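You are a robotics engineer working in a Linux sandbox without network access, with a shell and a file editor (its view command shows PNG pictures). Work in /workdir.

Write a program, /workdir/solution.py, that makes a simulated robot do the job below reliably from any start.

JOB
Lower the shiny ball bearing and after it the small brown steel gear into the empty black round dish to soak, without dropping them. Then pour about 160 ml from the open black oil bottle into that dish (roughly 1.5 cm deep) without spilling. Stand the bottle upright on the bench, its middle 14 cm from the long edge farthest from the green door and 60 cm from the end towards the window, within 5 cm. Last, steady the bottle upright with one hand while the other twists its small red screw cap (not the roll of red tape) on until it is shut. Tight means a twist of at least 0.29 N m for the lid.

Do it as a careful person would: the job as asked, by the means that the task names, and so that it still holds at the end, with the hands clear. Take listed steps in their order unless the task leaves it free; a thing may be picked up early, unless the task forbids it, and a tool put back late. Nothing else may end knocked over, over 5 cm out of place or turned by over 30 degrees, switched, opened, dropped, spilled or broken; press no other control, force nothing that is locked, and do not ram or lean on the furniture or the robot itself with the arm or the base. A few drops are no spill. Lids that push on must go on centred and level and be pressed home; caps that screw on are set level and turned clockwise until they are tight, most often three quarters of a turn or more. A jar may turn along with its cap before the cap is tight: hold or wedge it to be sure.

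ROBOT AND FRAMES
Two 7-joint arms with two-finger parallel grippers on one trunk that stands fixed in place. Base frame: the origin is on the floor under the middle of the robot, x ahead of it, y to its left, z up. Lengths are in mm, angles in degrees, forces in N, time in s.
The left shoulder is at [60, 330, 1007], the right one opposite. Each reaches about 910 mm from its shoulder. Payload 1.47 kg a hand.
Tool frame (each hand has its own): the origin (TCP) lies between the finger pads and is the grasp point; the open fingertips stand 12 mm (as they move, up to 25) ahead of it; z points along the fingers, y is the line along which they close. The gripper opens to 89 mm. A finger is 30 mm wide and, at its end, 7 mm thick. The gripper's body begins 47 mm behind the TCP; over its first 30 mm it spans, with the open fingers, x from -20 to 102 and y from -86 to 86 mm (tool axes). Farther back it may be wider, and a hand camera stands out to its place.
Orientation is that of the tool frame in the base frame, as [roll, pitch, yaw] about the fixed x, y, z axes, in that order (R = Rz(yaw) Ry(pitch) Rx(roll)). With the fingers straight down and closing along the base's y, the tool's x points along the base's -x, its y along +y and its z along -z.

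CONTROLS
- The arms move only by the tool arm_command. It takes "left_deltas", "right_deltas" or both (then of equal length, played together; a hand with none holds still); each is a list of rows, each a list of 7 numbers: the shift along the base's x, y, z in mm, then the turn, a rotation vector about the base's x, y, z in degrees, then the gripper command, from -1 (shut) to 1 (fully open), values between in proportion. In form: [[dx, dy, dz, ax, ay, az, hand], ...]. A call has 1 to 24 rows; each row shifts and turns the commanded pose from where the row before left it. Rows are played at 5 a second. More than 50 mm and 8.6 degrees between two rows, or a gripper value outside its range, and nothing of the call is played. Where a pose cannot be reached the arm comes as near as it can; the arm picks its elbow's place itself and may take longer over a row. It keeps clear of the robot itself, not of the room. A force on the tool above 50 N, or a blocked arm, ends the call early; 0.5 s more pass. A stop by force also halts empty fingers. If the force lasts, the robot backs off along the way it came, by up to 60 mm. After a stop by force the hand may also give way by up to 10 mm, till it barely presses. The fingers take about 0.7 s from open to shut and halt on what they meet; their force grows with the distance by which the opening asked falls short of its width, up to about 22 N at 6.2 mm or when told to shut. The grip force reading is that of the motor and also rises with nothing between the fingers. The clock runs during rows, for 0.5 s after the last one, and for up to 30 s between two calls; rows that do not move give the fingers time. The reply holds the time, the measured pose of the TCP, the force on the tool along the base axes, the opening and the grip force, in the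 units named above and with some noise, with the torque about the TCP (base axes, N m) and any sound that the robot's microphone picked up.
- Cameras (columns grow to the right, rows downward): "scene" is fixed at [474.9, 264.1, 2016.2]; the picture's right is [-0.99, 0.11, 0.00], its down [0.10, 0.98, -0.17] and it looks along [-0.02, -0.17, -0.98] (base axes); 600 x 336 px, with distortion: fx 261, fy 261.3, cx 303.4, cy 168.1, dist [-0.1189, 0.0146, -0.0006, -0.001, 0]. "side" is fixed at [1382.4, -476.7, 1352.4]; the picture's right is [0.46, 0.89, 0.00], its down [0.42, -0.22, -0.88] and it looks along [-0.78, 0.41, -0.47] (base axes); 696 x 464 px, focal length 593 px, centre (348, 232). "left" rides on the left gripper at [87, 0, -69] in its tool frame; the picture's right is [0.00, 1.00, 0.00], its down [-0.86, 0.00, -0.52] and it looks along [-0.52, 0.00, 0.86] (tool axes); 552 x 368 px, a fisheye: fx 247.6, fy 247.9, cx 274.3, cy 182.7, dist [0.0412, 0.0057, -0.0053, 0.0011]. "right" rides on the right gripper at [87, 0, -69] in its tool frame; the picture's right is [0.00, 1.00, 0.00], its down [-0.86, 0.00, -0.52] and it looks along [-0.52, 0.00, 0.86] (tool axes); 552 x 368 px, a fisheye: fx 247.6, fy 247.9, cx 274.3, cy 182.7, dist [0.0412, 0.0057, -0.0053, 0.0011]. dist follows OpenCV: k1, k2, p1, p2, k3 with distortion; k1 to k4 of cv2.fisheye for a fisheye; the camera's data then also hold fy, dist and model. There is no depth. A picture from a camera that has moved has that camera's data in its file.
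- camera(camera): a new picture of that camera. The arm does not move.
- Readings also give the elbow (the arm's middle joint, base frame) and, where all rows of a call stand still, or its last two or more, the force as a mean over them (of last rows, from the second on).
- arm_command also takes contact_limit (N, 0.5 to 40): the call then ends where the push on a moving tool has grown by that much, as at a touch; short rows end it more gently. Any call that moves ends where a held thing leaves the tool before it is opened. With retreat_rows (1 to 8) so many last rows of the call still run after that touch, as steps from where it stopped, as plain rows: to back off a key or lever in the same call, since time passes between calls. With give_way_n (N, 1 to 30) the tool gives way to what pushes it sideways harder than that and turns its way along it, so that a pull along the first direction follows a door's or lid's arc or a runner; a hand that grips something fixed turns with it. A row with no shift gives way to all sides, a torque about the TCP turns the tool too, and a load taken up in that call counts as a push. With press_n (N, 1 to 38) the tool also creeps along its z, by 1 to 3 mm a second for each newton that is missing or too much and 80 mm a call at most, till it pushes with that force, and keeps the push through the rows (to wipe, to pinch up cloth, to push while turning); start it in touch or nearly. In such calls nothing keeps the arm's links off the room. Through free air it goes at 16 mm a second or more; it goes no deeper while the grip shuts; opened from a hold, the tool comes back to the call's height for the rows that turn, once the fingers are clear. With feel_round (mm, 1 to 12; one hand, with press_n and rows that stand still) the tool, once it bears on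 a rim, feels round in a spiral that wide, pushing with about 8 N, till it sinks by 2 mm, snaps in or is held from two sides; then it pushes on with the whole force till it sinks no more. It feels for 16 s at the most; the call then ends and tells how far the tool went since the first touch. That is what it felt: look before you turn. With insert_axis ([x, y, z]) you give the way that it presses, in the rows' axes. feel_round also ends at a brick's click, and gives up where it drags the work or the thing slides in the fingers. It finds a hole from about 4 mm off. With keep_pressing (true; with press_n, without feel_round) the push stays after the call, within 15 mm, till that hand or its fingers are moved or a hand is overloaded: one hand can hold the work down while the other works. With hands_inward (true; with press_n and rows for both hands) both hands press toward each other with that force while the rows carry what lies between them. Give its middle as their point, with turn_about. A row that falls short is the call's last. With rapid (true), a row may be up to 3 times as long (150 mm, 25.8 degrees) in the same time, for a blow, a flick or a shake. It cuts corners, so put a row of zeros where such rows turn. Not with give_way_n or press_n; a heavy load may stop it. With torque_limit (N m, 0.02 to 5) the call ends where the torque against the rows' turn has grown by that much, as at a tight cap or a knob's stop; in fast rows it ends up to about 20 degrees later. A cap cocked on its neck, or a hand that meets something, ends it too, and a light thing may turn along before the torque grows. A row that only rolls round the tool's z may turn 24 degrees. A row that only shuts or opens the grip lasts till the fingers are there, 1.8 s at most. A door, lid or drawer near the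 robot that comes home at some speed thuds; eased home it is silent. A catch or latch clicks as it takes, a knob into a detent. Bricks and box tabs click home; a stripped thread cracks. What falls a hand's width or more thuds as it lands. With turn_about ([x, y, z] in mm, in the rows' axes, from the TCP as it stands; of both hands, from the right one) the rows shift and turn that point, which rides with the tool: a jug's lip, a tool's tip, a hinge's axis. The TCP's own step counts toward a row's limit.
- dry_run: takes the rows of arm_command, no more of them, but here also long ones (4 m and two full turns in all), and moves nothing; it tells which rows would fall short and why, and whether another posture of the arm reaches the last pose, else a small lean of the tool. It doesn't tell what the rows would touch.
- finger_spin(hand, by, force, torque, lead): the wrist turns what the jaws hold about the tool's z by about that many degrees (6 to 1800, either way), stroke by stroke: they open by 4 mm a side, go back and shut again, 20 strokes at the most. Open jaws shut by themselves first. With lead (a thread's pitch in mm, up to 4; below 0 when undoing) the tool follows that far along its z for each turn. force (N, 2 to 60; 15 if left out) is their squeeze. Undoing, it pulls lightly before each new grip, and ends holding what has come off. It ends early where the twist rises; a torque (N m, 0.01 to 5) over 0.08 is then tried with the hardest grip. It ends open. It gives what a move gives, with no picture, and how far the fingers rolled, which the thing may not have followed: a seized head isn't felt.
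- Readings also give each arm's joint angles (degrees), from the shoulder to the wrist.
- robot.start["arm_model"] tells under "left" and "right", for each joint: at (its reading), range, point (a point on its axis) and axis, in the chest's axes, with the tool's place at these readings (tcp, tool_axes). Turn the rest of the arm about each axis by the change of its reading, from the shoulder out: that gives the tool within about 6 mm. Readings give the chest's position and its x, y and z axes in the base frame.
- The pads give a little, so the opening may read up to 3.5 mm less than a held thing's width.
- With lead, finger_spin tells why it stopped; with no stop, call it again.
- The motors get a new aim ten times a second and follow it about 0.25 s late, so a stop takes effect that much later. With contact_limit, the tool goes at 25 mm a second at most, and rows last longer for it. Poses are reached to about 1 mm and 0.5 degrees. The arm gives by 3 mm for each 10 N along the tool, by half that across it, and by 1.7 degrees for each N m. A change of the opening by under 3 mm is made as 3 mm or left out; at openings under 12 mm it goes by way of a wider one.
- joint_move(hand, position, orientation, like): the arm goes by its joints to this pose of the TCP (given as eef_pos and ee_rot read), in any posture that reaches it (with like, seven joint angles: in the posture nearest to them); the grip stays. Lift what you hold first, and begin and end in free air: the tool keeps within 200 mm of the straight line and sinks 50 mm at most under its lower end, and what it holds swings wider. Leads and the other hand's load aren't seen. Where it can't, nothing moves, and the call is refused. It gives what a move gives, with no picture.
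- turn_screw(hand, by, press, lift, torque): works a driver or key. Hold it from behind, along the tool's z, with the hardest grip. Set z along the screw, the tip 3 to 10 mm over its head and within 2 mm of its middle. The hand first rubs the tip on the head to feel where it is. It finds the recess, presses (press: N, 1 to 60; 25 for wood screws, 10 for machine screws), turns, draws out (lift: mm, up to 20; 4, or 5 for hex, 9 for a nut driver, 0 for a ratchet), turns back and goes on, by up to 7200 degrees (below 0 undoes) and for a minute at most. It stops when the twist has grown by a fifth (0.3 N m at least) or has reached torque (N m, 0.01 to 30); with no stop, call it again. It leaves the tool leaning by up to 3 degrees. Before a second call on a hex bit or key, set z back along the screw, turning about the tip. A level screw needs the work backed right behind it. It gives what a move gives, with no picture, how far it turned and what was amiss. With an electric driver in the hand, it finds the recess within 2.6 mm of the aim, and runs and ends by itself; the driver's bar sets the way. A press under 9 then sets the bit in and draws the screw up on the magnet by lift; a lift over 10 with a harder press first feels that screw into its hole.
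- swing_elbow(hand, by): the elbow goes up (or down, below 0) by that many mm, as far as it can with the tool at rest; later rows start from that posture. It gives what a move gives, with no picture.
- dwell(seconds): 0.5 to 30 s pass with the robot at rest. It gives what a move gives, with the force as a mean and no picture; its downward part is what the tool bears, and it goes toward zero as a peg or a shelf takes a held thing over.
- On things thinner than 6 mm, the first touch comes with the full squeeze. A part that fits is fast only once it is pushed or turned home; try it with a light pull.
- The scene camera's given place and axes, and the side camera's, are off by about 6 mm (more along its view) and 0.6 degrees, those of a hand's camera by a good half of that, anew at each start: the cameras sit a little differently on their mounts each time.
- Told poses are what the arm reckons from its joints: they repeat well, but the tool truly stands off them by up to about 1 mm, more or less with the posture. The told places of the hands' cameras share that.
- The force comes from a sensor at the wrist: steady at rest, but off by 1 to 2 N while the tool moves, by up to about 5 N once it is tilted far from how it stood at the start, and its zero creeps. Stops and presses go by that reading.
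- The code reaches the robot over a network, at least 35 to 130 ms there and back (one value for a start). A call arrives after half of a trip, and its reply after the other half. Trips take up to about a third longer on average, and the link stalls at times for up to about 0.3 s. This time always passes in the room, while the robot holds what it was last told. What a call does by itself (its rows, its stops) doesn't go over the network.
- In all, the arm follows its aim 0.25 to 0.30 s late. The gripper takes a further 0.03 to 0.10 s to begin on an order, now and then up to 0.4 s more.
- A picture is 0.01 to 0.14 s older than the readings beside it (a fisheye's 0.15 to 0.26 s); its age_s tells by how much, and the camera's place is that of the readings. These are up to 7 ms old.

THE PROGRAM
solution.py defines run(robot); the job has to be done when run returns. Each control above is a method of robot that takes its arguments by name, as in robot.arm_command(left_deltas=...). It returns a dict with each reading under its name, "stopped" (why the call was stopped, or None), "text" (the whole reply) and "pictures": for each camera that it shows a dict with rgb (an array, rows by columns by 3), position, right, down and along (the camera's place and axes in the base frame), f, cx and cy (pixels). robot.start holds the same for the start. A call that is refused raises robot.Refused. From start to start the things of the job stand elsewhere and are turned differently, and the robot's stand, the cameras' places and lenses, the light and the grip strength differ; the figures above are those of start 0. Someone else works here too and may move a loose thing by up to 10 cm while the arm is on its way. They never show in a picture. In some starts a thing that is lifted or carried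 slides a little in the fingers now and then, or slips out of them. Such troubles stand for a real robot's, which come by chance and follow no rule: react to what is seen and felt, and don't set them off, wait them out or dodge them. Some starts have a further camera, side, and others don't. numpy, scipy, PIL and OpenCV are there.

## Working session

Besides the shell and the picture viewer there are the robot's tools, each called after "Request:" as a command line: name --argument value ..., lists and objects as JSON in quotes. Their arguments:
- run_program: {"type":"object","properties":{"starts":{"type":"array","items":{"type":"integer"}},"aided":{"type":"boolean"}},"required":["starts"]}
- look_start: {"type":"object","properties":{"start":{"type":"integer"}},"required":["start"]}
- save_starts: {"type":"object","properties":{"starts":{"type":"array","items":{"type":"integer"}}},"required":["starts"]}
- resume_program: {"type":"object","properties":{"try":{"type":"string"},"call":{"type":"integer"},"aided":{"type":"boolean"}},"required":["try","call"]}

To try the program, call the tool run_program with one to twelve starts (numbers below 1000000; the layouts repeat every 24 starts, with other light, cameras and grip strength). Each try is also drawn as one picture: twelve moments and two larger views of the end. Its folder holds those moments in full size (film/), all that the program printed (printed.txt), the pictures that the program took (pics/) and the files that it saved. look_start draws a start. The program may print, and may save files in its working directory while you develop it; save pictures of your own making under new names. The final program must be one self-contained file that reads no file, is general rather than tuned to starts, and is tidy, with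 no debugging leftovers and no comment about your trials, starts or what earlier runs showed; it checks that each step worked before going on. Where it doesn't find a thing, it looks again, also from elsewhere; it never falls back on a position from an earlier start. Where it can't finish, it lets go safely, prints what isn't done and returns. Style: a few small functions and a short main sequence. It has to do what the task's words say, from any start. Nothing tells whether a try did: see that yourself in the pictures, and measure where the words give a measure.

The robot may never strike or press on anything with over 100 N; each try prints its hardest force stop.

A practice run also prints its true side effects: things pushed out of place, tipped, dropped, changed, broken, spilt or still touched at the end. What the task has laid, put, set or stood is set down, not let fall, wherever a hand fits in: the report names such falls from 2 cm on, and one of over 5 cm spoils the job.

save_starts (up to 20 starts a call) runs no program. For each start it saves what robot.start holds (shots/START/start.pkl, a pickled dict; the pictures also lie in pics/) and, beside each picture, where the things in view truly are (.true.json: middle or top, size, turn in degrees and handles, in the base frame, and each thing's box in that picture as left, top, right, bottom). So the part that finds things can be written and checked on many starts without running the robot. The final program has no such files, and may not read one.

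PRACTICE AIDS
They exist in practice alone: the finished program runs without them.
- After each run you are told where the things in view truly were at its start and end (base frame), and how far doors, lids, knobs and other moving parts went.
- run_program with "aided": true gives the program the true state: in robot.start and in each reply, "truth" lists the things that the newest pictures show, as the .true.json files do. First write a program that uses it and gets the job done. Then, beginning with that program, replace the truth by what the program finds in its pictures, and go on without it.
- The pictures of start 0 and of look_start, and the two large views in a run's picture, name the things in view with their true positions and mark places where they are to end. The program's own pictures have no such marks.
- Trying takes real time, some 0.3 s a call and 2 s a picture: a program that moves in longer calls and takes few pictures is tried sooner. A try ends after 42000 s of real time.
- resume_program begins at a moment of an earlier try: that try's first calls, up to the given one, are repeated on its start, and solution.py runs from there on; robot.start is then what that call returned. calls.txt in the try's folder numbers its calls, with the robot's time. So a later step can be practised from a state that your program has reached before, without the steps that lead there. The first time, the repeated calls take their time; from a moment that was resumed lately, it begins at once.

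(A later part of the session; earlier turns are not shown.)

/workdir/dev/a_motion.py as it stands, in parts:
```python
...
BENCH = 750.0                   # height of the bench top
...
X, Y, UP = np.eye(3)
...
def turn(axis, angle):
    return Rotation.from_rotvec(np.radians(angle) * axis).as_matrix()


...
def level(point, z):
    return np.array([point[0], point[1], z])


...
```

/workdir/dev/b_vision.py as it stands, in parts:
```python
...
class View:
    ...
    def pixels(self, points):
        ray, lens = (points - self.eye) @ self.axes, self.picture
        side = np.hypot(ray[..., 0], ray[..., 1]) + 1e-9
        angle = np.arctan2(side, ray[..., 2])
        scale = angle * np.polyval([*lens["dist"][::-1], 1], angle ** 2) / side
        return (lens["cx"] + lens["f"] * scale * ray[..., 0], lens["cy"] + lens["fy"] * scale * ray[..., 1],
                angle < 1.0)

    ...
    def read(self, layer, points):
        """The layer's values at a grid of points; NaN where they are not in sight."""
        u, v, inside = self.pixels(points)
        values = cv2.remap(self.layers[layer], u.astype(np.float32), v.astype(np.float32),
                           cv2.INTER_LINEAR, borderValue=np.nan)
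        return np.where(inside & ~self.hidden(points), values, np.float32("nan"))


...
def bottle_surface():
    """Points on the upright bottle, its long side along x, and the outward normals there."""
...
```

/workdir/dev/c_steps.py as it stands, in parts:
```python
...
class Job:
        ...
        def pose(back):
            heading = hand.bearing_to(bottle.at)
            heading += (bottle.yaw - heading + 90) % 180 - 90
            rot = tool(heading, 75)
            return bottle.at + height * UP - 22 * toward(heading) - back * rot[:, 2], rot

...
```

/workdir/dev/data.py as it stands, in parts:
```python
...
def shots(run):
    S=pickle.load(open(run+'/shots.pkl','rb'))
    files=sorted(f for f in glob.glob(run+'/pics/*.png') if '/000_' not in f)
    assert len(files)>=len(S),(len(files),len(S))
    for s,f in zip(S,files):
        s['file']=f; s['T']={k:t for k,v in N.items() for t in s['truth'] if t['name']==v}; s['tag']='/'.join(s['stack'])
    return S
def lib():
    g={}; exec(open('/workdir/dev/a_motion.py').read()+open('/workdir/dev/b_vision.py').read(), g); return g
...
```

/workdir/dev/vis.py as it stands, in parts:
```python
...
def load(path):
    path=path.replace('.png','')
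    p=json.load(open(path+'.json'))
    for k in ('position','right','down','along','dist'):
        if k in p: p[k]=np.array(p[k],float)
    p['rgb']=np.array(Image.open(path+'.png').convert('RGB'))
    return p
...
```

```bash
cd /workdir && cat dev/b_vision.py dev/b_aided.py dev/z_log.py dev/data.py; nproc; free -g
```

```text
# ---------------------------------------------------------------- seeing

class View:
    """A picture of a hand's fisheye camera, to be read at points in the room."""

    def __init__(self, picture, pos, rot, opening, mount):
        rgb = np.log(cv2.GaussianBlur(picture["rgb"].astype(np.float32), (0, 0), 0.7) + 4)
        self.layers = {"light": rgb.mean(axis=2), "red": rgb[..., 0] - rgb[..., 1:].mean(axis=2)}
        self.picture, self.pos, self.rot, self.opening = picture, pos, rot, opening
        self.mount_on(mount)

    def mount_on(self, mount):
        """Corrects the camera's told place and axes by a shift and a turn in the tool's frame."""
        told = np.array([self.picture[axis] for axis in ("right", "down", "along")], float).T
        self.eye = self.picture["position"] + self.rot @ mount[:3]
        self.axes = Rotation.from_rotvec(self.rot @ mount[3:], degrees=True).as_matrix() @ told

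    def pixels(self, points):
        ray, lens = (points - self.eye) @ self.axes, self.picture
        side = np.hypot(ray[..., 0], ray[..., 1]) + 1e-9
        angle = np.arctan2(side, ray[..., 2])
        scale = angle * np.polyval([*lens["dist"][::-1], 1], angle ** 2) / side
        return (lens["cx"] + lens["f"] * scale * ray[..., 0], lens["cy"] + lens["fy"] * scale * ray[..., 1],
                angle < 1.0)

    def hidden(self, points):
        """Which points lie behind the hand's own fingers or body."""
        eye, ray = (self.eye - self.pos) @ self.rot, (points - self.eye) @ self.rot
        hidden = np.zeros(points.shape[:-1], bool)
        for x in (17, -15):
            _, y, z = np.moveaxis(eye + ray * ((x - eye[0]) / np.minimum(ray[..., :1], -1e-3)), -1, 0)
            out = np.abs(y) - self.opening / 2
            hidden |= (z < 26) & (out < np.clip(16 - 0.6 * z, 12, 42)) & ((out > -3) | (z < -38))
        return hidden

    def read(self, layer, points):
        """The layer's values at a grid of points; NaN where they are not in sight."""
        u, v, inside = self.pixels(points)
        values = cv2.remap(self.layers[layer], u.astype(np.float32), v.astype(np.float32),
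                           cv2.INTER_LINEAR, borderValue=np.nan)
        return np.where(inside & ~self.hidden(points), values, np.float32("nan"))


def grid(low, high, step):
    """Points at bench height, x along the first axis and y along the second."""
    x, y = np.meshgrid(np.arange(low[0], high[0], step), np.arange(low[1], high[1], step), indexing="ij")
    return np.dstack([x, y, np.full(x.shape, BENCH)])


def slopes(image, faint):
    """Directions in which an image rises: unit vectors that fade out where the rise is faint."""
    slope = np.array(np.gradient(cv2.GaussianBlur(image, (5, 5), 1.0)))
    size = np.hypot(*slope)
    return slope * size / (size ** 2 + faint ** 2)


def ring_map(view, thing, points, step):
    """How well a thing's rings show, up to 1, for a foot at each point of a grid."""
    outward = np.moveaxis(points - view.eye, -1, 0)
    outward, images, score = outward[:2] / -outward[2], {}, 1
    for index, (layer, radius, slope, top, bottom) in enumerate(thing.rings):
        field, in_sight = 0, 0
        for height, far_side in ((top, True), (bottom, False)):
            if (layer, height) not in images:
                images[layer, height] = view.read(layer, points + height * UP)
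            normals = np.sign(slope) * slopes(images[layer, height], abs(slope) * step)
            in_sight = in_sight + np.isfinite(normals.sum(axis=0)) / 2
            field = field + np.nan_to_num(normals) * (((normals * outward).sum(axis=0) > -0.12) == far_side)
        span = int(radius / step) + 2
        offset = np.mgrid[-span:span + 1, -span:span + 1] + 1e-9
        ring = np.maximum(1 - np.abs(np.hypot(*offset) - radius / step), 0)
        ring /= ring.sum()
        match = sum(cv2.filter2D(f, -1, k) for f, k in zip(field, ring * offset / np.hypot(*offset)))
        match /= np.maximum(cv2.filter2D(in_sight, -1, ring), 0.6)
        score = score * np.maximum(cv2.dilate(match, np.ones((5, 5))) if index else match, 0)
    return score ** (1 / len(thing.rings))


def best_ring(views, thing, near, reach):
    """The score and place of a round thing within reach of a point, as most views agree on it."""
    step = 1.0 if thing.width < 60 else 2.0
    margin = reach + thing.width / 2 + 8
    points = level_grid(near - margin, near + margin, step, near[2])
    maps = [ring_map(view, thing, points, step) for view in views]
    inside = gap(points, near) < reach
    score = np.where(inside, maps[0], 0)
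    top = np.unravel_index(score.argmax(), score.shape)
    weight = np.maximum(score - 0.7 * score[top], 0) * (gap(points, points[top]) < 4 * step) + 1e-12
    return score[top], np.tensordot(weight, points, 2) / weight.sum()

def level_grid(low, high, step, z):
    return grid(low, high, step) + (z - BENCH) * UP

def fit_mount(views, thing, seen):
    """The camera's shift and turn on its mount that make all sightings of a thing agree."""
    top = thing.rings[0][3] * UP
    marks = [view.pixels(place + top)[:2] for view, place in zip(views, seen)]

    def misses(guess):
        for view in views:
            view.mount_on(guess[:6])
        spot = np.r_[guess[6:], seen[0][2]] + top
        pixels = np.ravel([view.pixels(spot)[:2] for view in views]) - np.ravel(marks)
        return np.r_[pixels / 0.4, guess[:3] / 4, guess[3:6] / 0.35]

    fit = least_squares(misses, np.r_[np.zeros(6), seen[0][:2]], diff_step=None)
    return fit.x[:6], np.r_[fit.x[6:], seen[0][2]], np.abs(fit.fun[:-6]).max() * 0.4

def bottle_surface():
    """Points on the upright bottle, its long side along x, and the outward normals there."""
    height, half_length, half_width, squareness = np.array([np.interp(
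        np.linspace(0, len(BOTTLE_SHAPE) - 1, 61), range(len(BOTTLE_SHAPE)), column)
        for column in np.transpose(BOTTLE_SHAPE)])[..., None]
    angle = np.linspace(0, 2 * np.pi, 72, endpoint=False)
    cos, sin = np.cos(angle), np.sin(angle)
    size = (np.abs(cos) ** squareness + np.abs(sin) ** squareness) ** (-1 / squareness)
    points = np.dstack([size * cos * half_length, size * sin * half_width, height + 0 * angle])
    normals = np.cross(np.roll(points, -1, 1) - np.roll(points, 1, 1), np.gradient(points, axis=0))
    return points.reshape(-1, 3), (normals / np.linalg.norm(normals, axis=2, keepdims=True)).reshape(-1, 3)

BOTTLE_SHAPE = ((0, 52, 23, 4), (0.5, 56, 27, 4), (5, 58, 29, 4), (40, 58, 29, 4), (80, 58, 29, 4), (120, 58, 29, 4), (155, 58, 29, 4), (170, 48, 27, 3), (185, 30, 22, 2.5), (200, 17, 17, 2), (221, 16.5, 16.5, 2), (223, 16, 16, 2), (223.1, 14, 14, 2))
BOTTLE, BOTTLE_NORMALS = bottle_surface()


def outline_score(views, pose):
    """How well the dark bottle's outline shows, up to 1, if it stood at (x, y, yaw)."""
    rot = turn(UP, pose[2])
    points, normals = level(pose, BENCH) + BOTTLE @ rot.T, BOTTLE_NORMALS @ rot.T
    total = count = 0
    for view in views:
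        rays = points - view.eye
        distance = np.linalg.norm(rays, axis=1, keepdims=True)
        weight = 1 - np.abs((rays / distance * normals).sum(axis=1)) / 0.15
        edge = weight > 0
        across = normals[edge] * (1.5 + distance[edge] / 90)
        inside, outside = view.read("light", points[edge] + np.array([-across, across]))
        total += np.nansum(weight[edge] * np.tanh((outside - inside) / 0.4))
        count += max(weight[edge][np.isfinite(outside - inside)].sum(), 0.4 * weight[edge].sum())
    return total / count


THINGS = dict(
    bearing=Thing("bearing", 32, 10, ("light", 5.8, 0.1, 10, 10), ("light", 9.7, -0.03, 10, 10), ("light", 16.3, -0.03, 10, 10)),
    gear=Thing("gear", 42, 12, ("red", 23.5, -0.012, 12, 0), ("light", 4.8, 0.1, 12, 12)),
    cap=Thing("cap", 40, 22, ("red", 20.3, -0.13, 22, 0)),
    dish=Thing("dish", 130, 46, ("light", 65.3, 0.03, 46, 0)),
    bottle=Thing("neck", 33, 20, ("light", 15.2, 0.06, 223, 223)))

class View:
    def __init__(self, pic, mount):
        self.truth = pic.get('truth', [])

def _bottle():
    pts = []
    for z, a, b in ((0, 58, 29), (155, 58, 29), (200, 17, 17), (223, 16.5, 16.5)):
        for t in np.linspace(0, 2*np.pi, 24, endpoint=False):
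            pts.append((np.sign(np.cos(t))*abs(np.cos(t))**(.3 if a>20 else 1)*a, np.sign(np.sin(t))*abs(np.sin(t))**(.3 if a>20 else 1)*b, z))
    return np.array(pts)
BOTTLE = _bottle()
NAMES = dict(bearing='new ball bearing', gear='steel gear', cap='lid', dish='black parts dish', bottle='oil bottle', neck='oil bottle')
def aided_find(job, thing, views, near, reach):
    for v in views[::-1]:
        for t in v.truth:
            if t['name'] == NAMES[thing.name]:
                p = np.array([*t['centre'][:2], t['foot_top_z'][0]])
                if near is not None and gap(p, near) > reach: return False
                thing.at = p
                if thing.name == 'bottle': thing.yaw = (t['yaw']+90) % 180-90
                return True
    return False
def find_bench(views):
    for v in views:
        for t in v.truth:
            if t['name'] == 'bare back strip':
                return np.array(t['top'])-(130, 700, 0), np.eye(3)
    return None, None
def probe_meter(job, amount, tilt):
    hand = job.right
    if [t for t in hand.robot.start['truth'] if t['name']=='oil bottle'][0]['centre'][0] not in POUR: return tilt
    for t in (60, 70, 78, 84, 88):
        job.tilt_bottle(tilt, t, step=18); tilt = t
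        log('TILT', t, hand.lift_force(), hand.reply['time_s'], hand.read('mean force'))
    first = hand.lift_force()
    for t in (91, 94, 97, 100, 103, 107, 112, 118):
        job.tilt_bottle(tilt, t, step=18); tilt = t
        out = [(hand.lift_force(), hand.reply['time_s']) for i in range(4)]
        log('TILT', t, [(float(a), b) for a, b in out], hand.read('mean force'))
        if t in (97, 107): job.left.look()
    return tilt


import sys as _sys, time as _time, pickle as _pickle, traceback as _tb
_T0 = _time.time(); _LOG = open('log.txt', 'w'); _SHOTS = []
def log(*a):
    print(*[np.round(x, 2) if isinstance(x, (float, np.ndarray)) else x for x in a], file=_LOG, flush=True)
class _Spy:
    def __init__(s, robot): s._r = robot; s.start = robot.start; s.Refused = robot.Refused; s.n = 0
    def __getattr__(s, name):
        def f(**k):
            s.n += 1
            stack = [x.name for x in _tb.extract_stack()[:-1] if x.name not in ('call', 'rows', 'f', 'run', '_run', '<module>', '<listcomp>', '_run_code', '_run_module_as_main', 'run_path', '_run_module_code', 'move', 'follow')]
            stack = stack[-3:]
            try: r = getattr(s._r, name)(**k)
            except s._r.Refused as e:
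                log(s.n, name, 'REFUSED', e, k); raise
            h = k.get('hand') or k.get('camera') or ('left' if 'left_deltas' in k else 'right')
            if name != 'camera': s.last = r
            if name == 'camera':
                r['pictures'][h]['truth'] = r.get('truth', [])
                _SHOTS.append(dict(n=s.n, cam=h, stack=stack, truth=r.get('truth', []), pos=s.last.get(h+'_eef_pos'), rot=s.last.get(h+'_ee_rot'), width=s.last.get(h+'_width')))
                _pickle.dump(_SHOTS, open('shots.pkl', 'wb'))
                log(s.n, 'camera', h, '/'.join(stack), [(t['name'][-6:], t['centre'], t['yaw'], t['tilt']) for t in r.get('truth', []) if 'centre' in t and t['name'][:3] in ('new', 'ste', 'bla', 'oil', 'lid')])
            elif name != 'dwell':
                extra = [l for l in r['text'].split('\n') if l and not l.startswith(('left_', 'right_', 'time_s', 'chest', 'right joints', 'left joints'))]
                log(s.n, f"rt{_time.time()-_T0:.0f} t{r['time_s']:.0f}", h[0], '/'.join(stack), 'p', *r[h+'_eef_pos'], 'F', *r[h+'_force'], 'M', *r[h+'_moment'], 'w', r[h+'_width'], 'q', *[round(q) for q in r[h+'_joint angles']], *extra)
            return r
        return f
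_run = run
def run(robot):
    try: _run(_Spy(robot))
    except Exception:
        log(_tb.format_exc()); raise
import pickle, glob, numpy as np, sys
sys.path.insert(0,'/workdir/dev')
from vis import load
from scipy.spatial.transform import Rotation
np.set_printoptions(precision=1,suppress=True,linewidth=170)
N=dict(bearing='new ball bearing', gear='steel gear', cap='lid', dish='black parts dish', bottle='oil bottle', strip='bare back strip')
def shots(run):
    S=pickle.load(open(run+'/shots.pkl','rb'))
    files=sorted(f for f in glob.glob(run+'/pics/*.png') if '/000_' not in f)
    assert len(files)>=len(S),(len(files),len(S))
    for s,f in zip(S,files):
        s['file']=f; s['T']={k:t for k,v in N.items() for t in s['truth'] if t['name']==v}; s['tag']='/'.join(s['stack'])
    return S
def lib():
    g={}; exec(open('/workdir/dev/a_motion.py').read()+open('/workdir/dev/b_vision.py').read(), g); return g
def view(L,s,mount=np.zeros(6)):
    return L['View'](load(s['file']), np.array(s['pos']), Rotation.from_euler('xyz',s['rot'],degrees=True).as_matrix(), s['width'], mount)
def foot(t): return np.array([*t['centre'][:2], t['foot_top_z'][0]])
2
               total        used        free      shared  buff/cache   available
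Mem:               3           0           3           0           0           3
Swap:              0           0           0
```

```bash
cd /workdir && cat dev/t_shape.py dev/t_ring.py dev/t_cal.py dev/mont.py dev/vis.py; ls pics | head -50; ls runs/010_start26/pics | head -80; cat shots/0/pics/000_scene.true.json | head -c 3000
```

```text
import sys,os,warnings; sys.path.insert(0,'dev'); warnings.simplefilter('ignore')
from data import *
import cv2
from PIL import Image
L=lib(); MO=pickle.load(open('dev/mounts.pkl','rb')); RUNS=sorted(glob.glob('runs/010_*'))
T=[]
for run,sel in (('runs/010_start27',[0,1,3,6]),('runs/010_start28',[4,5,6,7]),('runs/010_start33',['take_bottle/body_grasp','body_grasp/spot','shift_bottle/spot','seat_cap/spot'])):
    S=shots(run)
    for i in sel:
        s=S[i] if isinstance(i,int) else [x for x in S if i in x['tag']][0:2][-1] if any(i in x['tag'] for x in S) else [x for x in S if 'body_grasp' in x['tag']][0]
        if 'bottle' not in s['T']: continue
        v=view(L,s,MO.get((run,s['cam']),np.zeros(6))); t=s['T']['bottle']; R=L['turn'](L['UP'],t['yaw']); P=foot(t)+L['BOTTLE']@R.T; Nn=L['BOTTLE_NORMALS']@R.T
        r=P-v.eye; e=np.abs((r*Nn).sum(1))/np.linalg.norm(r,axis=1)<.06; u,w,_=v.pixels(P[e])
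        im=(255*np.clip(v.picture['rgb']/160.,0,1)**.55).astype(np.uint8)
        h=max(np.ptp(u),np.ptp(w))/2+12; cu,cw=(u.max()+u.min())/2,(w.max()+w.min())/2; k=170/h
        im=cv2.warpAffine(im,np.array([[k,0,170-k*cu],[0,k,170-k*cw]]),(340,340),flags=cv2.INTER_CUBIC)
        for a,b in zip(u,w): cv2.circle(im,(int(round(170+k*(a-cu))),int(round(170+k*(b-cw)))),0,(0,255,0),-1)
        cv2.putText(im,f"{s['cam']} {L['outline_score']([v],np.r_[foot(t)[:2],t['yaw']]):.2f}",(2,12),0,.45,(255,255,0)); T.append(im)
T+=[T[0]*0]*(12-len(T))
Image.fromarray(np.vstack([np.hstack(T[i:i+4]) for i in range(0,12,4)])).save('pics/m5.png')
import sys,os,warnings; sys.path.insert(0,'dev'); warnings.simplefilter('ignore')
from data import *
import cv2
L=lib(); np.set_printoptions(precision=2)
MO=pickle.load(open('dev/mounts.pkl','rb')); RUNS=sorted(glob.glob('runs/010_*'))
for k,tags in (('bearing',['calib','pick/spot']),('bearing',['spot_dish','carry_to_dish/spot/']),('gear',['pick/spot']),('gear',['carry_to_dish/spot/']),('cap',['pick/spot']),('dish',['spot_dish']),('dish',['carry_to_dish/spot/']),('dish',['watch']),('bottle',['seat_cap/spot']),('bottle',['shift_bottle/spot'])):
    R=[]
    for run in RUNS:
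        for s in shots(run):
            if k not in s['T'] or not any(t in s['tag'] for t in tags): continue
            c=foot(s['T'][k])
            if c[2]>760 or ('watch' not in s['tag'] and np.hypot(*(c[:2]-s['pos'][:2]))>70): continue
            if k=='gear' and 'carry' in s['tag'] and s['width']<45: continue
            step=2 if k=='dish' else 1
            G=L['grid'](c-190,c+190,step)+(0,0,c[2]-750); m=L['ring_map'](view(L,s,MO.get((run,s['cam']),np.zeros(6))),L['THINGS'][k],G,step)
            d=L['gap'](G,c); i=np.unravel_index(np.where(d<12,m,-1).argmax(),m.shape)
            R.append((m[i],d[i],m[(d>15)&(d<130)].max()))
    R=np.array(R); print(k,tags,len(R),'true',np.percentile(R[:,0],[0,10,50,100]),'err',np.percentile(R[:,1],[50,100]),'false',np.percentile(R[:,2],[50,90,100]),'margin',(R[:,0]-R[:,2]).min().round(2))
for k in ('bearing','gear','cap','dish'):
    out=[]
    for run in RUNS:
        S=shots(run)[:8]; top=[s['T']['strip']['top'] for s in S if 'strip' in s['T']][0]; e,n=top[0]-130,top[1]-700
        c=foot([s['T'][k] for s in S if k in s['T']][0]); step=3 if k=='dish' else 1.25
        G=L['grid']((e-70,n),(e+540,n+1150),step); w=2*int(7/step)+1
        M=np.sort([cv2.dilate(L['ring_map'](view(L,s),L['THINGS'][k],G,step),np.ones((w,w))) for s in S],0)[-2:].mean(0)
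        d=L['gap'](G,c); f=np.where((d>30)&(G[...,0]>e)&(G[...,0]<e+(470 if k=='dish' else 400)),M,0); i=np.unravel_index(f.argmax(),f.shape)
        out.append(f'{M[d<10].max():.2f}/{f[i]:.2f}@{G[i][0]-e:.0f},{G[i][1]-n:.0f}')
    print(k,*out)
import sys,os,warnings; sys.path.insert(0,'dev'); warnings.simplefilter('ignore')
from data import *
L=lib(); M={}
for run in sorted(glob.glob('runs/010_*')):
    S=shots(run)
    for cam in ('left','right'):
        C=[s for s in S if 'calibrate' in s['tag'] and s['cam']==cam][:5]
        if not C: continue
        k=min(('bearing','gear'),key=lambda k:np.hypot(*(foot(C[2]['T'][k])-C[2]['pos'])[:2]) if k in C[2]['T'] else 999); th=L['THINGS'][k]; c=foot(C[0]['T'][k])
        Vs=[view(L,s) for s in C]; seen=[L['best_ring']([v],th,c,20)[1] for v in Vs]
        m,p,res=L['fit_mount'](Vs,th,seen); M[run,cam]=m
        print(run[-2:],cam,k,m,'err',(p-c)[:2],'res',res.round(2))
pickle.dump(M,open('dev/mounts.pkl','wb'))
import sys
from PIL import Image, ImageDraw
out, cols, scale = sys.argv[1], int(sys.argv[2]), float(sys.argv[3])
ims=[Image.open(f).convert('RGB') for f in sys.argv[4:]]
w=int(max(i.width for i in ims)*scale);h=int(max(i.height for i in ims)*scale)
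rows=(len(ims)+cols-1)//cols
M=Image.new('RGB',(w*cols,h*rows))
for i,(im,f) in enumerate(zip(ims,sys.argv[4:])):
    im=im.resize((int(im.width*scale),int(im.height*scale)),Image.LANCZOS)
    ImageDraw.Draw(im).text((2,2),'/'.join(f.split('/')[-3:])[-40:],fill=(255,255,0))
    M.paste(im,((i%cols)*w,(i//cols)*h))
M.save(out)
import numpy as np, cv2, json
from PIL import Image
def load(path):
    path=path.replace('.png','')
    p=json.load(open(path+'.json'))
    for k in ('position','right','down','along','dist'):
        if k in p: p[k]=np.array(p[k],float)
    p['rgb']=np.array(Image.open(path+'.png').convert('RGB'))
    return p
def project(pic, P):
    d=np.asarray(P,float)-pic['position']
    x,y,z=d@pic['right'],d@pic['down'],d@pic['along']
    k=pic.get('dist',np.zeros(5))
    if pic.get('model')=='fisheye':
        r=np.hypot(x,y)+1e-9; t=np.arctan2(r,z); t2=t*t
        s=t*(1+t2*(k[0]+t2*(k[1]+t2*(k[2]+t2*k[3]))))/r
        u,v=x*s,y*s
    else:
        z=np.maximum(z,1e-6); x,y=x/z,y/z; r2=x*x+y*y
        s=1+r2*(k[0]+r2*(k[1]+r2*k[4]))
        u=x*s+2*k[2]*x*y+k[3]*(r2+2*x*x); v=y*s+k[2]*(r2+2*y*y)+2*k[3]*x*y
    return np.stack([pic['cx']+pic['f']*u,pic['cy']+pic.get('fy',pic['f'])*v],-1)
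def plane(pic,o,eu,ev,nu,nv):
    U,W=np.meshgrid(np.arange(nu),np.arange(nv))
    P=np.asarray(o,float)+U[...,None]*np.asarray(eu,float)+W[...,None]*np.asarray(ev,float)
    uv=project(pic,P).astype(np.float32)
    return cv2.remap(pic['rgb'],uv[...,0],uv[...,1],cv2.INTER_CUBIC)
def gam(im,g=0.55): return (255*(im/255.)**g).astype(np.uint8)
def grid(im,step,col=(0,255,0)):
    o=im.copy(); o[::step]=col; o[:,::step]=col
    return cv2.addWeighted(im,0.75,o,0.25,0)
a.png
b.png
m1.png
m2.png
m3.png
m4.png
m5.png
m_left_0.png
m_left_1.png
m_right_0.png
m_right_1.png
m_scene_0.png
m_scene_1.png
m_side_0.png
m_side_1.png
000_left.json
000_left.png
000_right.json
000_right.png
000_scene.json
000_scene.png
000_side.json
000_side.png
006_left.json
006_left.png
010_left.json
010_left.png
013_left.json
013_left.png
017_left.json
017_left.png
021_right.json
021_right.png
025_right.json
025_right.png
028_right.json
028_right.png
032_right.json
032_right.png
040_right.json
040_right.png
043_right.json
043_right.png
047_right.json
047_right.png
051_right.json
051_right.png
054_right.json
054_right.png
058_right.json
058_right.png
067_right.json
067_right.png
073_right.json
073_right.png
079_right.json
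079_right.png
085_right.json
085_right.png
093_right.json
093_right.png
100_right.json
100_right.png
105_right.json
105_right.png
113_left.json
113_left.png
125_left.json
125_left.png
132_right.json
132_right.png
136_right.json
136_right.png
157_left.json
157_left.png
188_right.json
188_right.png
201_left.json
201_left.png
204_left.json
204_left.png
209_right.json
209_right.png
213_right.json
213_right.png
216_right.json
216_right.png
220_right.json
220_right.png
246_right.json
246_right.png
251_right.json
251_right.png
257_left.json
257_left.png
{"time_s": 0.0, "things": [{"name": "new ball bearing", "centre": [505.0, -246.0, 755.0], "size": [32.0, 32.0, 10.0], "yaw": -34.0, "tilt": 0, "foot_top_z": [750.0, 760.0]}, {"name": "black parts dish", "centre": [785.0, -95.0, 773.0], "size": [136.0, 133.0, 46.0], "yaw": 90.0, "tilt": 0, "foot_top_z": [750.0, 796.0], "box": [217, 132, 245, 160]}, {"name": "steel gear", "centre": [612.0, -182.0, 756.0], "size": [42.0, 42.0, 12.0], "yaw": 148.0, "tilt": 0, "foot_top_z": [750.0, 762.0], "box": [260, 123, 271, 132]}, {"name": "oil bottle", "centre": [568.0, 215.0, 861.0], "size": [117.0, 58.0, 223.0], "yaw": 136.0, "tilt": 0, "foot_top_z": [750.0, 973.0], "box": [266, 193, 293, 218]}, {"name": "bare back strip", "top": [580.0, 100.0, 750.0], "size": [1200.0, 240.0], "yaw": 90.0}, {"name": "lid", "centre": [550.0, -150.0, 761.0], "size": [40.0, 40.0, 22.0], "yaw": 90.0, "tilt": 0, "foot_top_z": [750.0, 772.0], "box": [274, 128, 282, 136]}]}
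```

View /workdir/start0/pics/000_side.png

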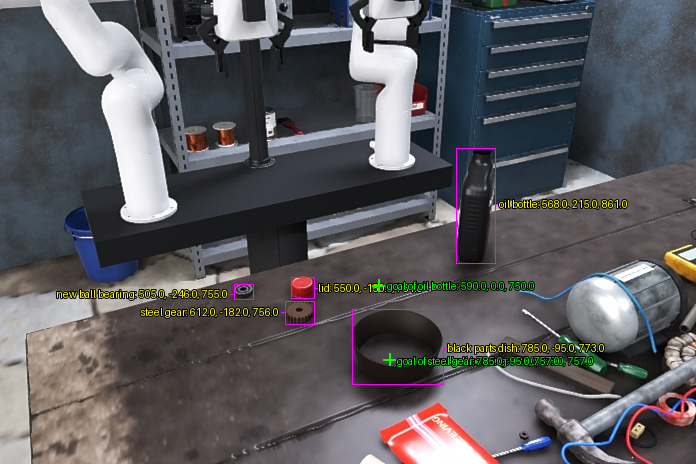

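```bash
cd /workdir && cat tab.py; python3 tab.py; python3 dev/mont.py pics/m1.png 3 0.9 $(ls runs/010_start28/pics/0{06,10,13,17,21,25,28,32}_*.png) runs/010_start28/pics/000_scene.png
```

```text
import json,pickle,glob,sys
for s in range(24):
    st=pickle.load(open(f'shots/{s}/start.pkl','rb'))
    T={}
    for f in glob.glob(f'shots/{s}/pics/*.true.json'):
        for t in json.load(open(f))['things']: T[t['name']]=t
    print(s, 'L',st['left_eef_pos'],'R',st['right_eef_pos'], st['chest position'], list(st['pictures']))
    for n,t in sorted(T.items()):
        print('    ',n,t.get('centre',t.get('top')),t['size'],t['yaw'])
0 L [369.6, 129.3, 1131.4] R [361.1, -151.8, 1116.9] [0.1, 0.0, 1007.1] ['scene', 'right', 'left', 'side']
     bare back strip [580.0, 100.0, 750.0] [1200.0, 240.0] 90.0
     black parts dish [785.0, -95.0, 773.0] [136.0, 133.0, 46.0] 90.0
     lid [550.0, -150.0, 761.0] [40.0, 40.0, 22.0] 90.0
     new ball bearing [505.0, -246.0, 755.0] [32.0, 32.0, 10.0] -34.0
     oil bottle [568.0, 215.0, 861.0] [117.0, 58.0, 223.0] 136.0
     steel gear [612.0, -182.0, 756.0] [42.0, 42.0, 12.0] 148.0
1 L [363.0, 146.8, 1202.4] R [360.6, -152.8, 1206.0] [-0.0, -0.1, 1006.9] ['scene', 'right', 'left', 'side']
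     bare back strip [680.0, 150.0, 750.0] [1200.0, 240.0] 90.0
     black parts dish [883.0, -101.0, 773.0] [136.0, 133.0, 46.0] 12.0
     new ball bearing [760.0, -168.0, 755.0] [32.0, 32.0, 10.0] 108.0
     oil bottle [725.0, 293.0, 861.0] [117.0, 58.0, 223.0] -68.0
     steel gear [748.0, -247.0, 756.0] [42.0, 42.0, 12.0] -146.0
2 L [410.3, 213.7, 1144.4] R [360.5, -151.7, 1191.0] [-0.0, 0.0, 1007.0] ['scene', 'right', 'left', 'side']
     bare back strip [630.0, 100.0, 750.0] [1200.0, 240.0] 90.0
     black parts dish [819.0, -201.0, 773.0] [136.0, 133.0, 46.0] 101.0
     new ball bearing [695.0, 114.0, 755.0] [32.0, 32.0, 10.0] 92.0
     oil bottle [637.0, 334.0, 861.0] [117.0, 58.0, 223.0] -37.0
     steel gear [661.0, -294.0, 756.0] [42.0, 42.0, 12.0] -74.0
3 L [359.7, 154.5, 1134.7] R [340.8, -192.5, 1128.5] [0.3, 0.1, 1006.9] ['scene', 'right', 'left', 'side']
     bare back strip [630.0, 100.0, 750.0] [1200.0, 240.0] 90.0
     black parts dish [846.0, -194.0, 773.0] [136.0, 133.0, 46.0] 7.0
     lid [600.0, -150.0, 761.0] [40.0, 40.0, 22.0] 90.0
     new ball bearing [572.0, -245.0, 755.0] [32.0, 32.0, 10.0] 172.0
     oil bottle [700.0, 265.0, 861.0] [117.0, 58.0, 223.0] -152.0
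     steel gear [520.0, -94.0, 756.0] [42.0, 42.0, 12.0] -15.0
4 L [373.5, 115.8, 1213.1] R [334.8, -204.0, 1133.2] [0.1, -0.1, 1007.2] ['scene', 'right', 'left', 'side']
     bare back strip [630.0, 50.0, 750.0] [1200.0, 240.0] 90.0
     black parts dish [858.0, -131.0, 773.0] [136.0, 133.0, 46.0] -113.0
     new ball bearing [736.0, -257.0, 755.0] [32.0, 32.0, 10.0] -86.0
     oil bottle [646.0, -51.0, 861.0] [117.0, 58.0, 223.0] 114.0
     steel gear [672.0, -299.0, 756.0] [42.0, 42.0, 12.0] -162.0
5 L [388.2, 251.0, 1132.7] R [364.0, -144.2, 1172.0] [-0.1, -0.0, 1006.9] ['scene', 'right', 'left', 'side']
     bare back strip [630.0, 150.0, 750.0] [1200.0, 240.0] 90.0
     black parts dish [851.0, -58.0, 773.0] [136.0, 133.0, 46.0] -57.0
     new ball bearing [632.0, 79.0, 755.0] [32.0, 32.0, 10.0] -177.0
     oil bottle [713.0, 371.0, 861.0] [117.0, 58.0, 223.0] 122.0
     steel gear [657.0, -201.0, 756.0] [42.0, 42.0, 12.0] 93.0
6 L [370.4, 125.9, 1115.7] R [360.3, -153.3, 1190.2] [-0.1, -0.0, 1007.1] ['scene', 'right', 'left', 'side']
     bare back strip [580.0, 100.0, 750.0] [1200.0, 240.0] 90.0
     black parts dish [744.0, -140.0, 773.0] [136.0, 133.0, 46.0] -165.0
     new ball bearing [547.0, 3.0, 755.0] [32.0, 32.0, 10.0] -23.0
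     oil bottle [606.0, 239.0, 861.0] [117.0, 58.0, 223.0] -94.0
     steel gear [580.0, -260.0, 756.0] [42.0, 42.0, 12.0] -67.0
7 L [363.2, 146.5, 1190.6] R [364.9, -141.6, 1129.5] [0.1, 0.1, 1006.9] ['scene', 'right', 'left', 'side']
     bare back strip [630.0, 100.0, 750.0] [1200.0, 240.0] 90.0
     black parts dish [861.0, -48.0, 773.0] [136.0, 133.0, 46.0] 179.0
     lid [600.0, -150.0, 761.0] [40.0, 40.0, 22.0] 90.0
     new ball bearing [584.0, -4.0, 755.0] [32.0, 32.0, 10.0] 146.0
     oil bottle [656.0, 311.0, 861.0] [117.0, 58.0, 223.0] 79.0
     steel gear [614.0, -311.0, 756.0] [42.0, 42.0, 12.0] 56.0
8 L [457.9, 68.6, 1149.4] R [331.6, -207.4, 1210.0] [-0.0, -0.1, 1007.0] ['scene', 'right', 'left', 'side']
     bare back strip [580.0, 50.0, 750.0] [1200.0, 240.0] 90.0
     black parts dish [792.0, -173.0, 773.0] [136.0, 133.0, 46.0] -15.0
     new ball bearing [649.0, -391.0, 755.0] [32.0, 32.0, 10.0] 155.0
     oil bottle [490.0, 24.0, 861.0] [117.0, 58.0, 223.0] -96.0
     steel gear [599.0, -25.0, 756.0] [42.0, 42.0, 12.0] 3.0
9 L [369.1, 131.4, 1118.0] R [345.5, -184.4, 1200.7] [0.1, 0.1, 1007.1] ['scene', 'right', 'left', 'side']
     bare back strip [630.0, 50.0, 750.0] [1200.0, 240.0] 90.0
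     black parts dish [837.0, -193.0, 773.0] [136.0, 133.0, 46.0] -127.0
     new ball bearing [680.0, -176.0, 755.0] [32.0, 32.0, 10.0] 87.0
     oil bottle [678.0, 86.0, 861.0] [117.0, 58.0, 223.0] 119.0
     steel gear [528.0, -178.0, 756.0] [42.0, 42.0, 12.0] 26.0
10 L [360.1, 153.8, 1130.8] R [358.2, -157.3, 1145.0] [0.1, -0.0, 1007.2] ['scene', 'right', 'left', 'side']
     bare back strip [580.0, 100.0, 750.0] [1200.0, 240.0] 90.0
     black parts dish [730.0, -192.0, 773.0] [136.0, 133.0, 46.0] 71.0
     lid [550.0, -150.0, 761.0] [40.0, 40.0, 22.0] 90.0
     new ball bearing [630.0, -323.0, 755.0] [32.0, 32.0, 10.0] -147.0
     oil bottle [663.0, 333.0, 861.0] [117.0, 58.0, 223.0] -32.0
     steel gear [575.0, -62.0, 756.0] [42.0, 42.0, 12.0] -125.0
11 L [353.2, 169.3, 1107.8] R [385.8, -67.6, 1151.0] [-0.1, 0.1, 1007.0] ['scene', 'right', 'left', 'side']
     bare back strip [630.0, 150.0, 750.0] [1200.0, 240.0] 90.0
     black parts dish [800.0, 50.0, 773.0] [136.0, 133.0, 46.0] 90.0
     lid [600.0, -100.0, 761.0] [40.0, 40.0, 22.0] 90.0
     new ball bearing [626.0, 56.0, 755.0] [32.0, 32.0, 10.0] -135.0
     oil bottle [582.0, 345.0, 861.0] [117.0, 58.0, 223.0] 79.0
     steel gear [594.0, -217.0, 756.0] [42.0, 42.0, 12.0] 68.0
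12 L [354.0, 167.5, 1195.1] R [350.7, -173.0, 1108.6] [-0.0, -0.1, 1007.2] ['scene', 'right', 'left', 'side']
     bare back strip [630.0, 50.0, 750.0] [1200.0, 240.0] 90.0
     black parts dish [839.0, -157.0, 773.0] [136.0, 133.0, 46.0] 47.0
     lid [600.0, -200.0, 761.0] [40.0, 40.0, 22.0] 90.0
     new ball bearing [604.0, -307.0, 755.0] [32.0, 32.0, 10.0] 173.0
     oil bottle [729.0, 312.0, 861.0] [117.0, 58.0, 223.0] -133.0
     steel gear [707.0, -316.0, 756.0] [42.0, 42.0, 12.0] -112.0
13 L [377.6, 103.8, 1128.1] R [363.6, -146.5, 1208.6] [-0.1, 0.2, 1007.2] ['scene', 'right', 'left', 'side']
     bare back strip [630.0, 100.0, 750.0] [1200.0, 240.0] 90.0
     black parts dish [839.0, -147.0, 773.0] [136.0, 133.0, 46.0] -176.0
     new ball bearing [735.0, -9.0, 755.0] [32.0, 32.0, 10.0] -135.0
     oil bottle [720.0, 143.0, 861.0] [117.0, 58.0, 223.0] 170.0
     steel gear [580.0, -285.0, 756.0] [42.0, 42.0, 12.0] 89.0
14 L [384.6, 73.8, 1120.8] R [315.2, -233.0, 1198.9] [-0.1, -0.1, 1007.0] ['scene', 'right', 'left', 'side']
     bare back strip [680.0, 100.0, 750.0] [1200.0, 240.0] 90.0
     black parts dish [891.0, -144.0, 773.0] [136.0, 133.0, 46.0] 56.0
     new ball bearing [738.0, -296.0, 755.0] [32.0, 32.0, 10.0] -84.0
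     oil bottle [630.0, -9.0, 861.0] [117.0, 58.0, 223.0] -51.0
     steel gear [637.0, -286.0, 756.0] [42.0, 42.0, 12.0] 122.0
15 L [405.3, 223.4, 1116.8] R [360.4, -154.9, 1192.5] [-0.0, 0.1, 1006.8] ['scene', 'right', 'left', 'side']
     bare back strip [630.0, 100.0, 750.0] [1200.0, 240.0] 90.0
     black parts dish [809.0, -39.0, 773.0] [136.0, 133.0, 46.0] -82.0
     new ball bearing [736.0, -301.0, 755.0] [32.0, 32.0, 10.0] -126.0
     oil bottle [613.0, 308.0, 861.0] [117.0, 58.0, 223.0] 56.0
     steel gear [677.0, -150.0, 756.0] [42.0, 42.0, 12.0] 20.0
16 L [347.7, 180.0, 1128.9] R [356.9, -160.7, 1180.8] [0.2, 0.1, 1007.1] ['scene', 'right', 'left', 'side']
     bare back strip [680.0, 100.0, 750.0] [1200.0, 240.0] 90.0
     black parts dish [869.0, -96.0, 773.0] [136.0, 133.0, 46.0] 105.0
     new ball bearing [745.0, 110.0, 755.0] [32.0, 32.0, 10.0] 160.0
     oil bottle [794.0, 364.0, 861.0] [117.0, 58.0, 223.0] -51.0
     steel gear [755.0, -300.0, 756.0] [42.0, 42.0, 12.0] -120.0
17 L [364.0, 145.8, 1134.8] R [357.7, -161.1, 1117.3] [-0.0, -0.1, 1007.0] ['scene', 'right', 'left', 'side']
     bare back strip [630.0, 50.0, 750.0] [1200.0, 240.0] 90.0
     black parts dish [786.0, -21.0, 773.0] [136.0, 133.0, 46.0] 94.0
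     lid [600.0, -200.0, 761.0] [40.0, 40.0, 22.0] 90.0
     new ball bearing [663.0, -327.0, 755.0] [32.0, 32.0, 10.0] -25.0
     oil bottle [625.0, 213.0, 861.0] [117.0, 58.0, 223.0] -140.0
     steel gear [748.0, -220.0, 756.0] [42.0, 42.0, 12.0] 110.0
18 L [376.9, 103.8, 1127.6] R [341.4, -192.2, 1132.5] [-0.0, -0.1, 1007.0] ['scene', 'right', 'left', 'side']
     bare back strip [680.0, 50.0, 750.0] [1200.0, 240.0] 90.0
     black parts dish [869.0, -269.0, 773.0] [136.0, 133.0, 46.0] 176.0
     new ball bearing [571.0, -281.0, 755.0] [32.0, 32.0, 10.0] 154.0
     oil bottle [713.0, 241.0, 861.0] [117.0, 58.0, 223.0] -43.0
     steel gear [724.0, -431.0, 756.0] [42.0, 42.0, 12.0] -69.0
19 L [354.7, 166.8, 1107.1] R [360.2, -152.5, 1203.8] [0.2, -0.1, 1007.0] ['scene', 'right', 'left', 'side']
     bare back strip [630.0, 150.0, 750.0] [1200.0, 240.0] 90.0
     black parts dish [826.0, -47.0, 773.0] [136.0, 133.0, 46.0] 9.0
     new ball bearing [660.0, -117.0, 755.0] [32.0, 32.0, 10.0] -10.0
     oil bottle [735.0, 283.0, 861.0] [117.0, 58.0, 223.0] -103.0
     steel gear [659.0, 28.0, 756.0] [42.0, 42.0, 12.0] 126.0
20 L [356.2, 162.6, 1206.4] R [377.0, -106.4, 1149.1] [0.2, -0.0, 1006.8] ['scene', 'right', 'left', 'side']
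     bare back strip [580.0, 100.0, 750.0] [1200.0, 240.0] 90.0
     black parts dish [805.0, -127.0, 773.0] [136.0, 133.0, 46.0] -178.0
     lid [550.0, -150.0, 761.0] [40.0, 40.0, 22.0] 90.0
     new ball bearing [561.0, -2.0, 755.0] [32.0, 32.0, 10.0] 137.0
     oil bottle [548.0, 344.0, 861.0] [117.0, 58.0, 223.0] -148.0
     steel gear [503.0, -281.0, 756.0] [42.0, 42.0, 12.0] -161.0
21 L [355.7, 164.1, 1185.8] R [345.3, -184.6, 1157.2] [0.0, 0.1, 1007.0] ['scene', 'right', 'left', 'side']
     bare back strip [630.0, 100.0, 750.0] [1200.0, 240.0] 90.0
     black parts dish [818.0, -145.0, 773.0] [136.0, 133.0, 46.0] -143.0
     new ball bearing [535.0, -77.0, 755.0] [32.0, 32.0, 10.0] -76.0
     oil bottle [683.0, 263.0, 861.0] [117.0, 58.0, 223.0] -49.0
     steel gear [635.0, -347.0, 756.0] [42.0, 42.0, 12.0] -79.0
22 L [332.3, 206.9, 1129.4] R [384.5, -74.9, 1189.7] [0.0, 0.1, 1006.9] ['scene', 'right', 'left', 'side']
     bare back strip [680.0, 150.0, 750.0] [1200.0, 240.0] 90.0
     black parts dish [850.0, 50.0, 773.0] [136.0, 133.0, 46.0] 90.0
     new ball bearing [585.0, 46.0, 755.0] [32.0, 32.0, 10.0] -81.0
     oil bottle [608.0, 369.0, 861.0] [117.0, 58.0, 223.0] -39.0
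     steel gear [791.0, -208.0, 756.0] [42.0, 42.0, 12.0] -122.0
23 L [368.9, 131.6, 1142.9] R [350.7, -173.7, 1166.1] [-0.0, 0.1, 1007.0] ['scene', 'right', 'left', 'side']
     bare back strip [680.0, 100.0, 750.0] [1200.0, 240.0] 90.0
     black parts dish [850.0, 0.0, 773.0] [136.0, 133.0, 46.0] 90.0
     new ball bearing [586.0, -182.0, 755.0] [32.0, 32.0, 10.0] -23.0
     oil bottle [669.0, 229.0, 861.0] [117.0, 58.0, 223.0] -52.0
     steel gear [750.0, -281.0, 756.0] [42.0, 42.0, 12.0] 23.0
```

View /workdir/pics/m1.png

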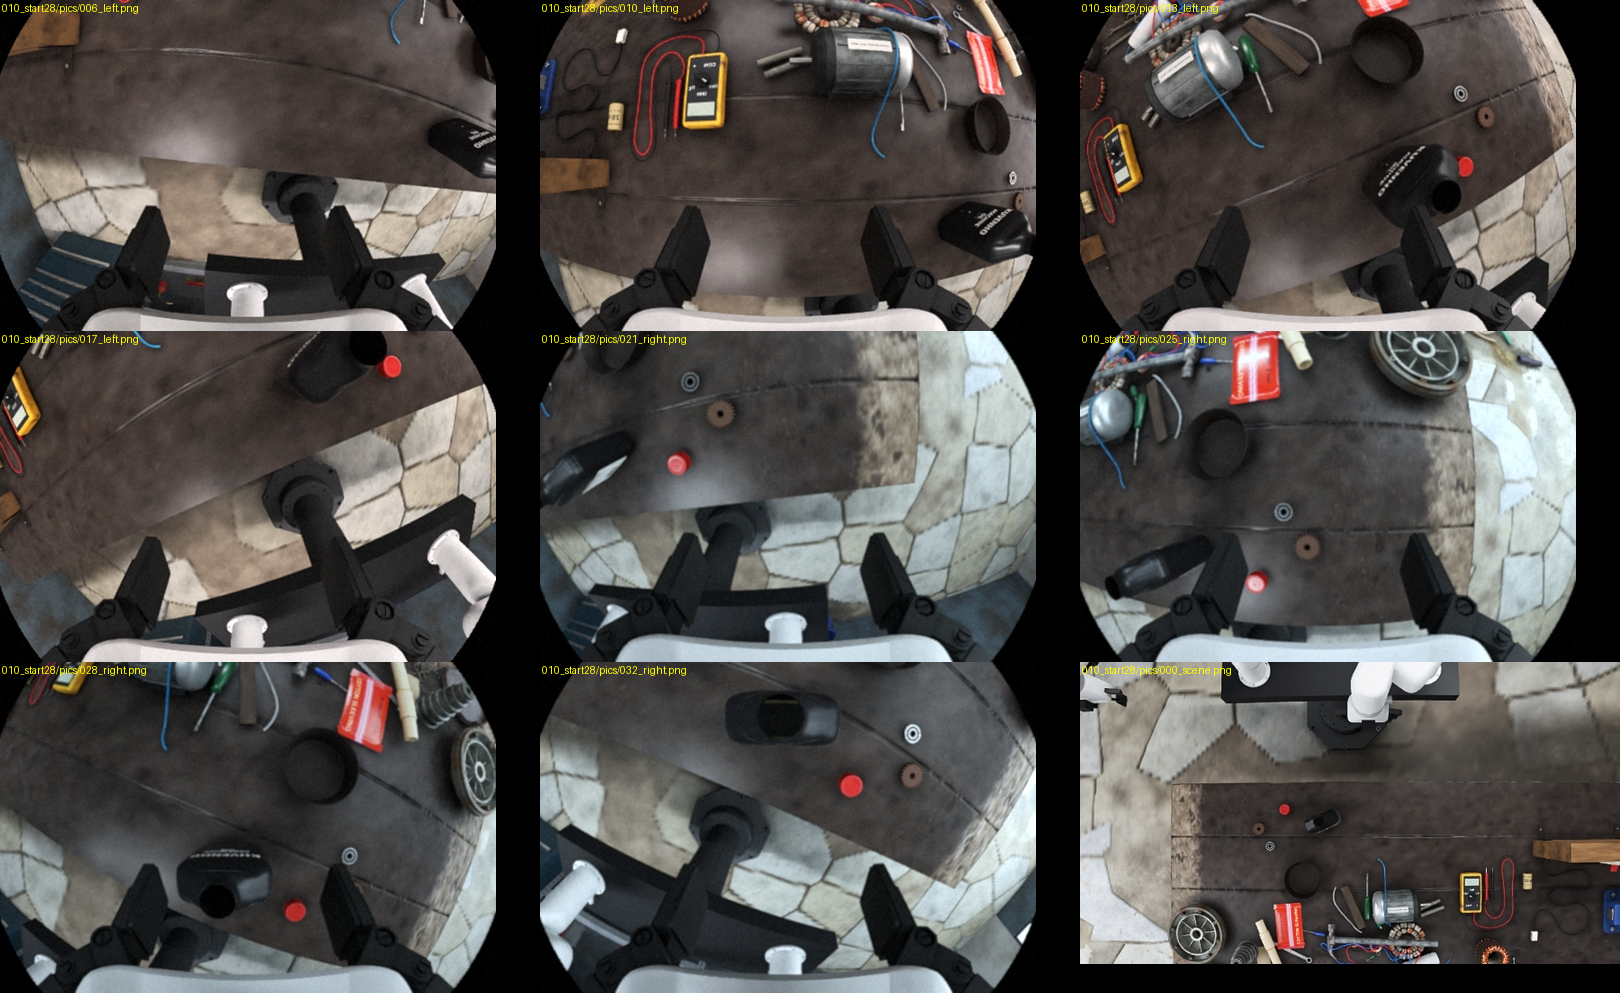

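```bash
cd /workdir && python3 - <<'E'
s=open('dev/b_vision.py').read()
a=s.index('def bottle_surface'); b=s.index('THINGS = dict')
s=s[:a]+'''def bottle_surface():
    """A mesh of the upright bottle, its long side along x, and its outward normals."""
    shape = np.array(BOTTLE_SHAPE, float)
    along = np.r_[0, np.cumsum(np.hypot(*np.diff(shape[:, :2], axis=0).T))]
    height, half_length, half_width, squareness = np.array(
        [np.interp(np.linspace(0, along[-1], 56), along, column) for column in shape.T])[..., None]
    angle = np.linspace(0, 2 * np.pi, 48, endpoint=False)
    cos, sin = np.cos(angle), np.sin(angle)
    size = (np.abs(cos) ** squareness + np.abs(sin) ** squareness) ** (-1 / squareness)
    points = np.dstack([size * cos * half_length, size * sin * half_width, height + 0 * angle])
    normals = np.cross(np.roll(points, -1, 1) - np.roll(points, 1, 1), np.gradient(points, axis=0))
    normals[0], normals[-1] = -UP, UP
    return points, normals / np.linalg.norm(normals, axis=2, keepdims=True)


BOTTLE_SHAPE = ((0, 56, 27, 4), (5, 58, 29, 4), (155, 58, 29, 4), (170, 48, 27, 3), (185, 30, 22, 2.5), (200, 17, 17, 2), (223, 16.5, 16.5, 2))
BOTTLE, BOTTLE_NORMALS = bottle_surface()


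def outline_score(views, pose):
    """How well the dark bottle's outline shows, up to 1, if it stood at (x, y, yaw)."""
    rot, foot, total, count = turn(UP, pose[2]), level(pose, BENCH), 0, 0
    mesh = np.dstack([BOTTLE, BOTTLE_NORMALS])
    for view in views:
        eye, edge = (view.eye - foot) @ rot, []
        facing = ((eye - BOTTLE) * BOTTLE_NORMALS).sum(axis=2)
        for here, there in ((np.s_[1:], np.s_[:-1]), (np.s_[:], np.s_[:, np.arange(-1, mesh.shape[1] - 1)])):
            grazed = facing[here] * facing[there] < 0
            share = (facing[here][grazed] / (facing[here] - facing[there])[grazed])[:, None]
            edge.append(mesh[here][grazed] * (1 - share) + mesh[there][grazed] * share)
        points, normals = np.hsplit(np.vstack(edge), 2)
        across = normals * (1 + np.linalg.norm(points - eye, axis=1, keepdims=True) / 100)
        inside, outside = view.read("light", foot + np.array([points - across, points + across]) @ rot.T)
        total += np.nansum(np.tanh((outside - inside) / 0.4))
        count += max(np.isfinite(outside - inside).sum(), 0.4 * len(points))
    return total / count


'''+s[b:]
open('dev/b_vision.py','w').write(s)
E
cat > dev/t_fit.py <<'E'
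import sys,os,warnings,time; sys.path.insert(0,'dev'); warnings.simplefilter('ignore')
from data import *
from scipy.optimize import minimize
L=lib(); MO=pickle.load(open('dev/mounts.pkl','rb')); RUNS=sorted(glob.glob('runs/010_*'))
D=[]
for run in RUNS:
    if (run,'right') not in MO: continue
    for s in shots(run):
        if s['cam']!='right' or 'bottle' not in s['T']: continue
        t=s['T']['bottle']
        if abs(foot(t)[2]-750)>1.5 or t['tilt']>1: continue
        if not any(k in s['tag'] for k in ('survey','body_grasp','shift_bottle')): continue
        v=view(L,s,MO[run,'right']); u,w,ok=v.pixels(foot(t)+(0,0,180))
        if ok and 20<w<300 and np.linalg.norm(v.eye-foot(t)-(0,0,180))<330: D.append((v,np.r_[foot(t)[:2],t['yaw']]))
print(len(D))
def shape(p): return ((0,p[0]-2,p[1]-2,p[2]),(5,p[0],p[1],p[2]),(p[3],p[0],p[1],p[2]),(170,p[4],p[5],p[6]),(185,p[7],p[8],p[9]),(p[10],p[11],p[11],2),(p[12],p[11],p[11],2))
def f(p):
    L['BOTTLE_SHAPE']=shape(p); L['BOTTLE'],L['BOTTLE_NORMALS']=L['bottle_surface']()
    return -np.mean([L['outline_score']([v],q) for v,q in D])
p=np.array([58,29,4,155,48,27,3,30,22,2.5,200,16.5,223.]); st=np.array([1,1,.7,5,3,1.5,.5,3,1.5,.4,3,.7,1])
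t=time.time(); best=f(p); print(best,time.time()-t)
for it in range(7):
    for i in range(len(p)):
        for sg in (1,-1):
            while True:
                q=p.copy(); q[i]+=sg*st[i]*(1 if it<4 else .5); b=f(q)
                if b<best: best,p=b,q
                else: break
    print(best,p)
E
python3 dev/t_fit.py
```

```text
47
-0.5594711591301302 0.02134561538696289
-0.6145039779944018 [ 56.   28.    4.  150.   45.   27.    5.   33.   22.    4.1 203.   15.8 218. ]
-0.6159719010210526 [ 57.   28.    4.  150.   45.   27.    5.   33.   22.    4.1 203.   15.8 218. ]
-0.6159719010210526 [ 57.   28.    4.  150.   45.   27.    5.   33.   22.    4.1 203.   15.8 218. ]
-0.6159719010210526 [ 57.   28.    4.  150.   45.   27.    5.   33.   22.    4.1 203.   15.8 218. ]
-0.6184581087832434 [ 56.5  27.5   4.3 147.5  45.   27.    5.   33.   22.    4.1 203.   15.8 218. ]
-0.6206868316250889 [ 56.5  27.    4.7 147.5  45.   27.    5.   33.   22.    4.1 203.   15.8 218. ]
-0.6206868316250889 [ 56.5  27.    4.7 147.5  45.   27.    5.   33.   22.    4.1 203.   15.8 218. ]
```

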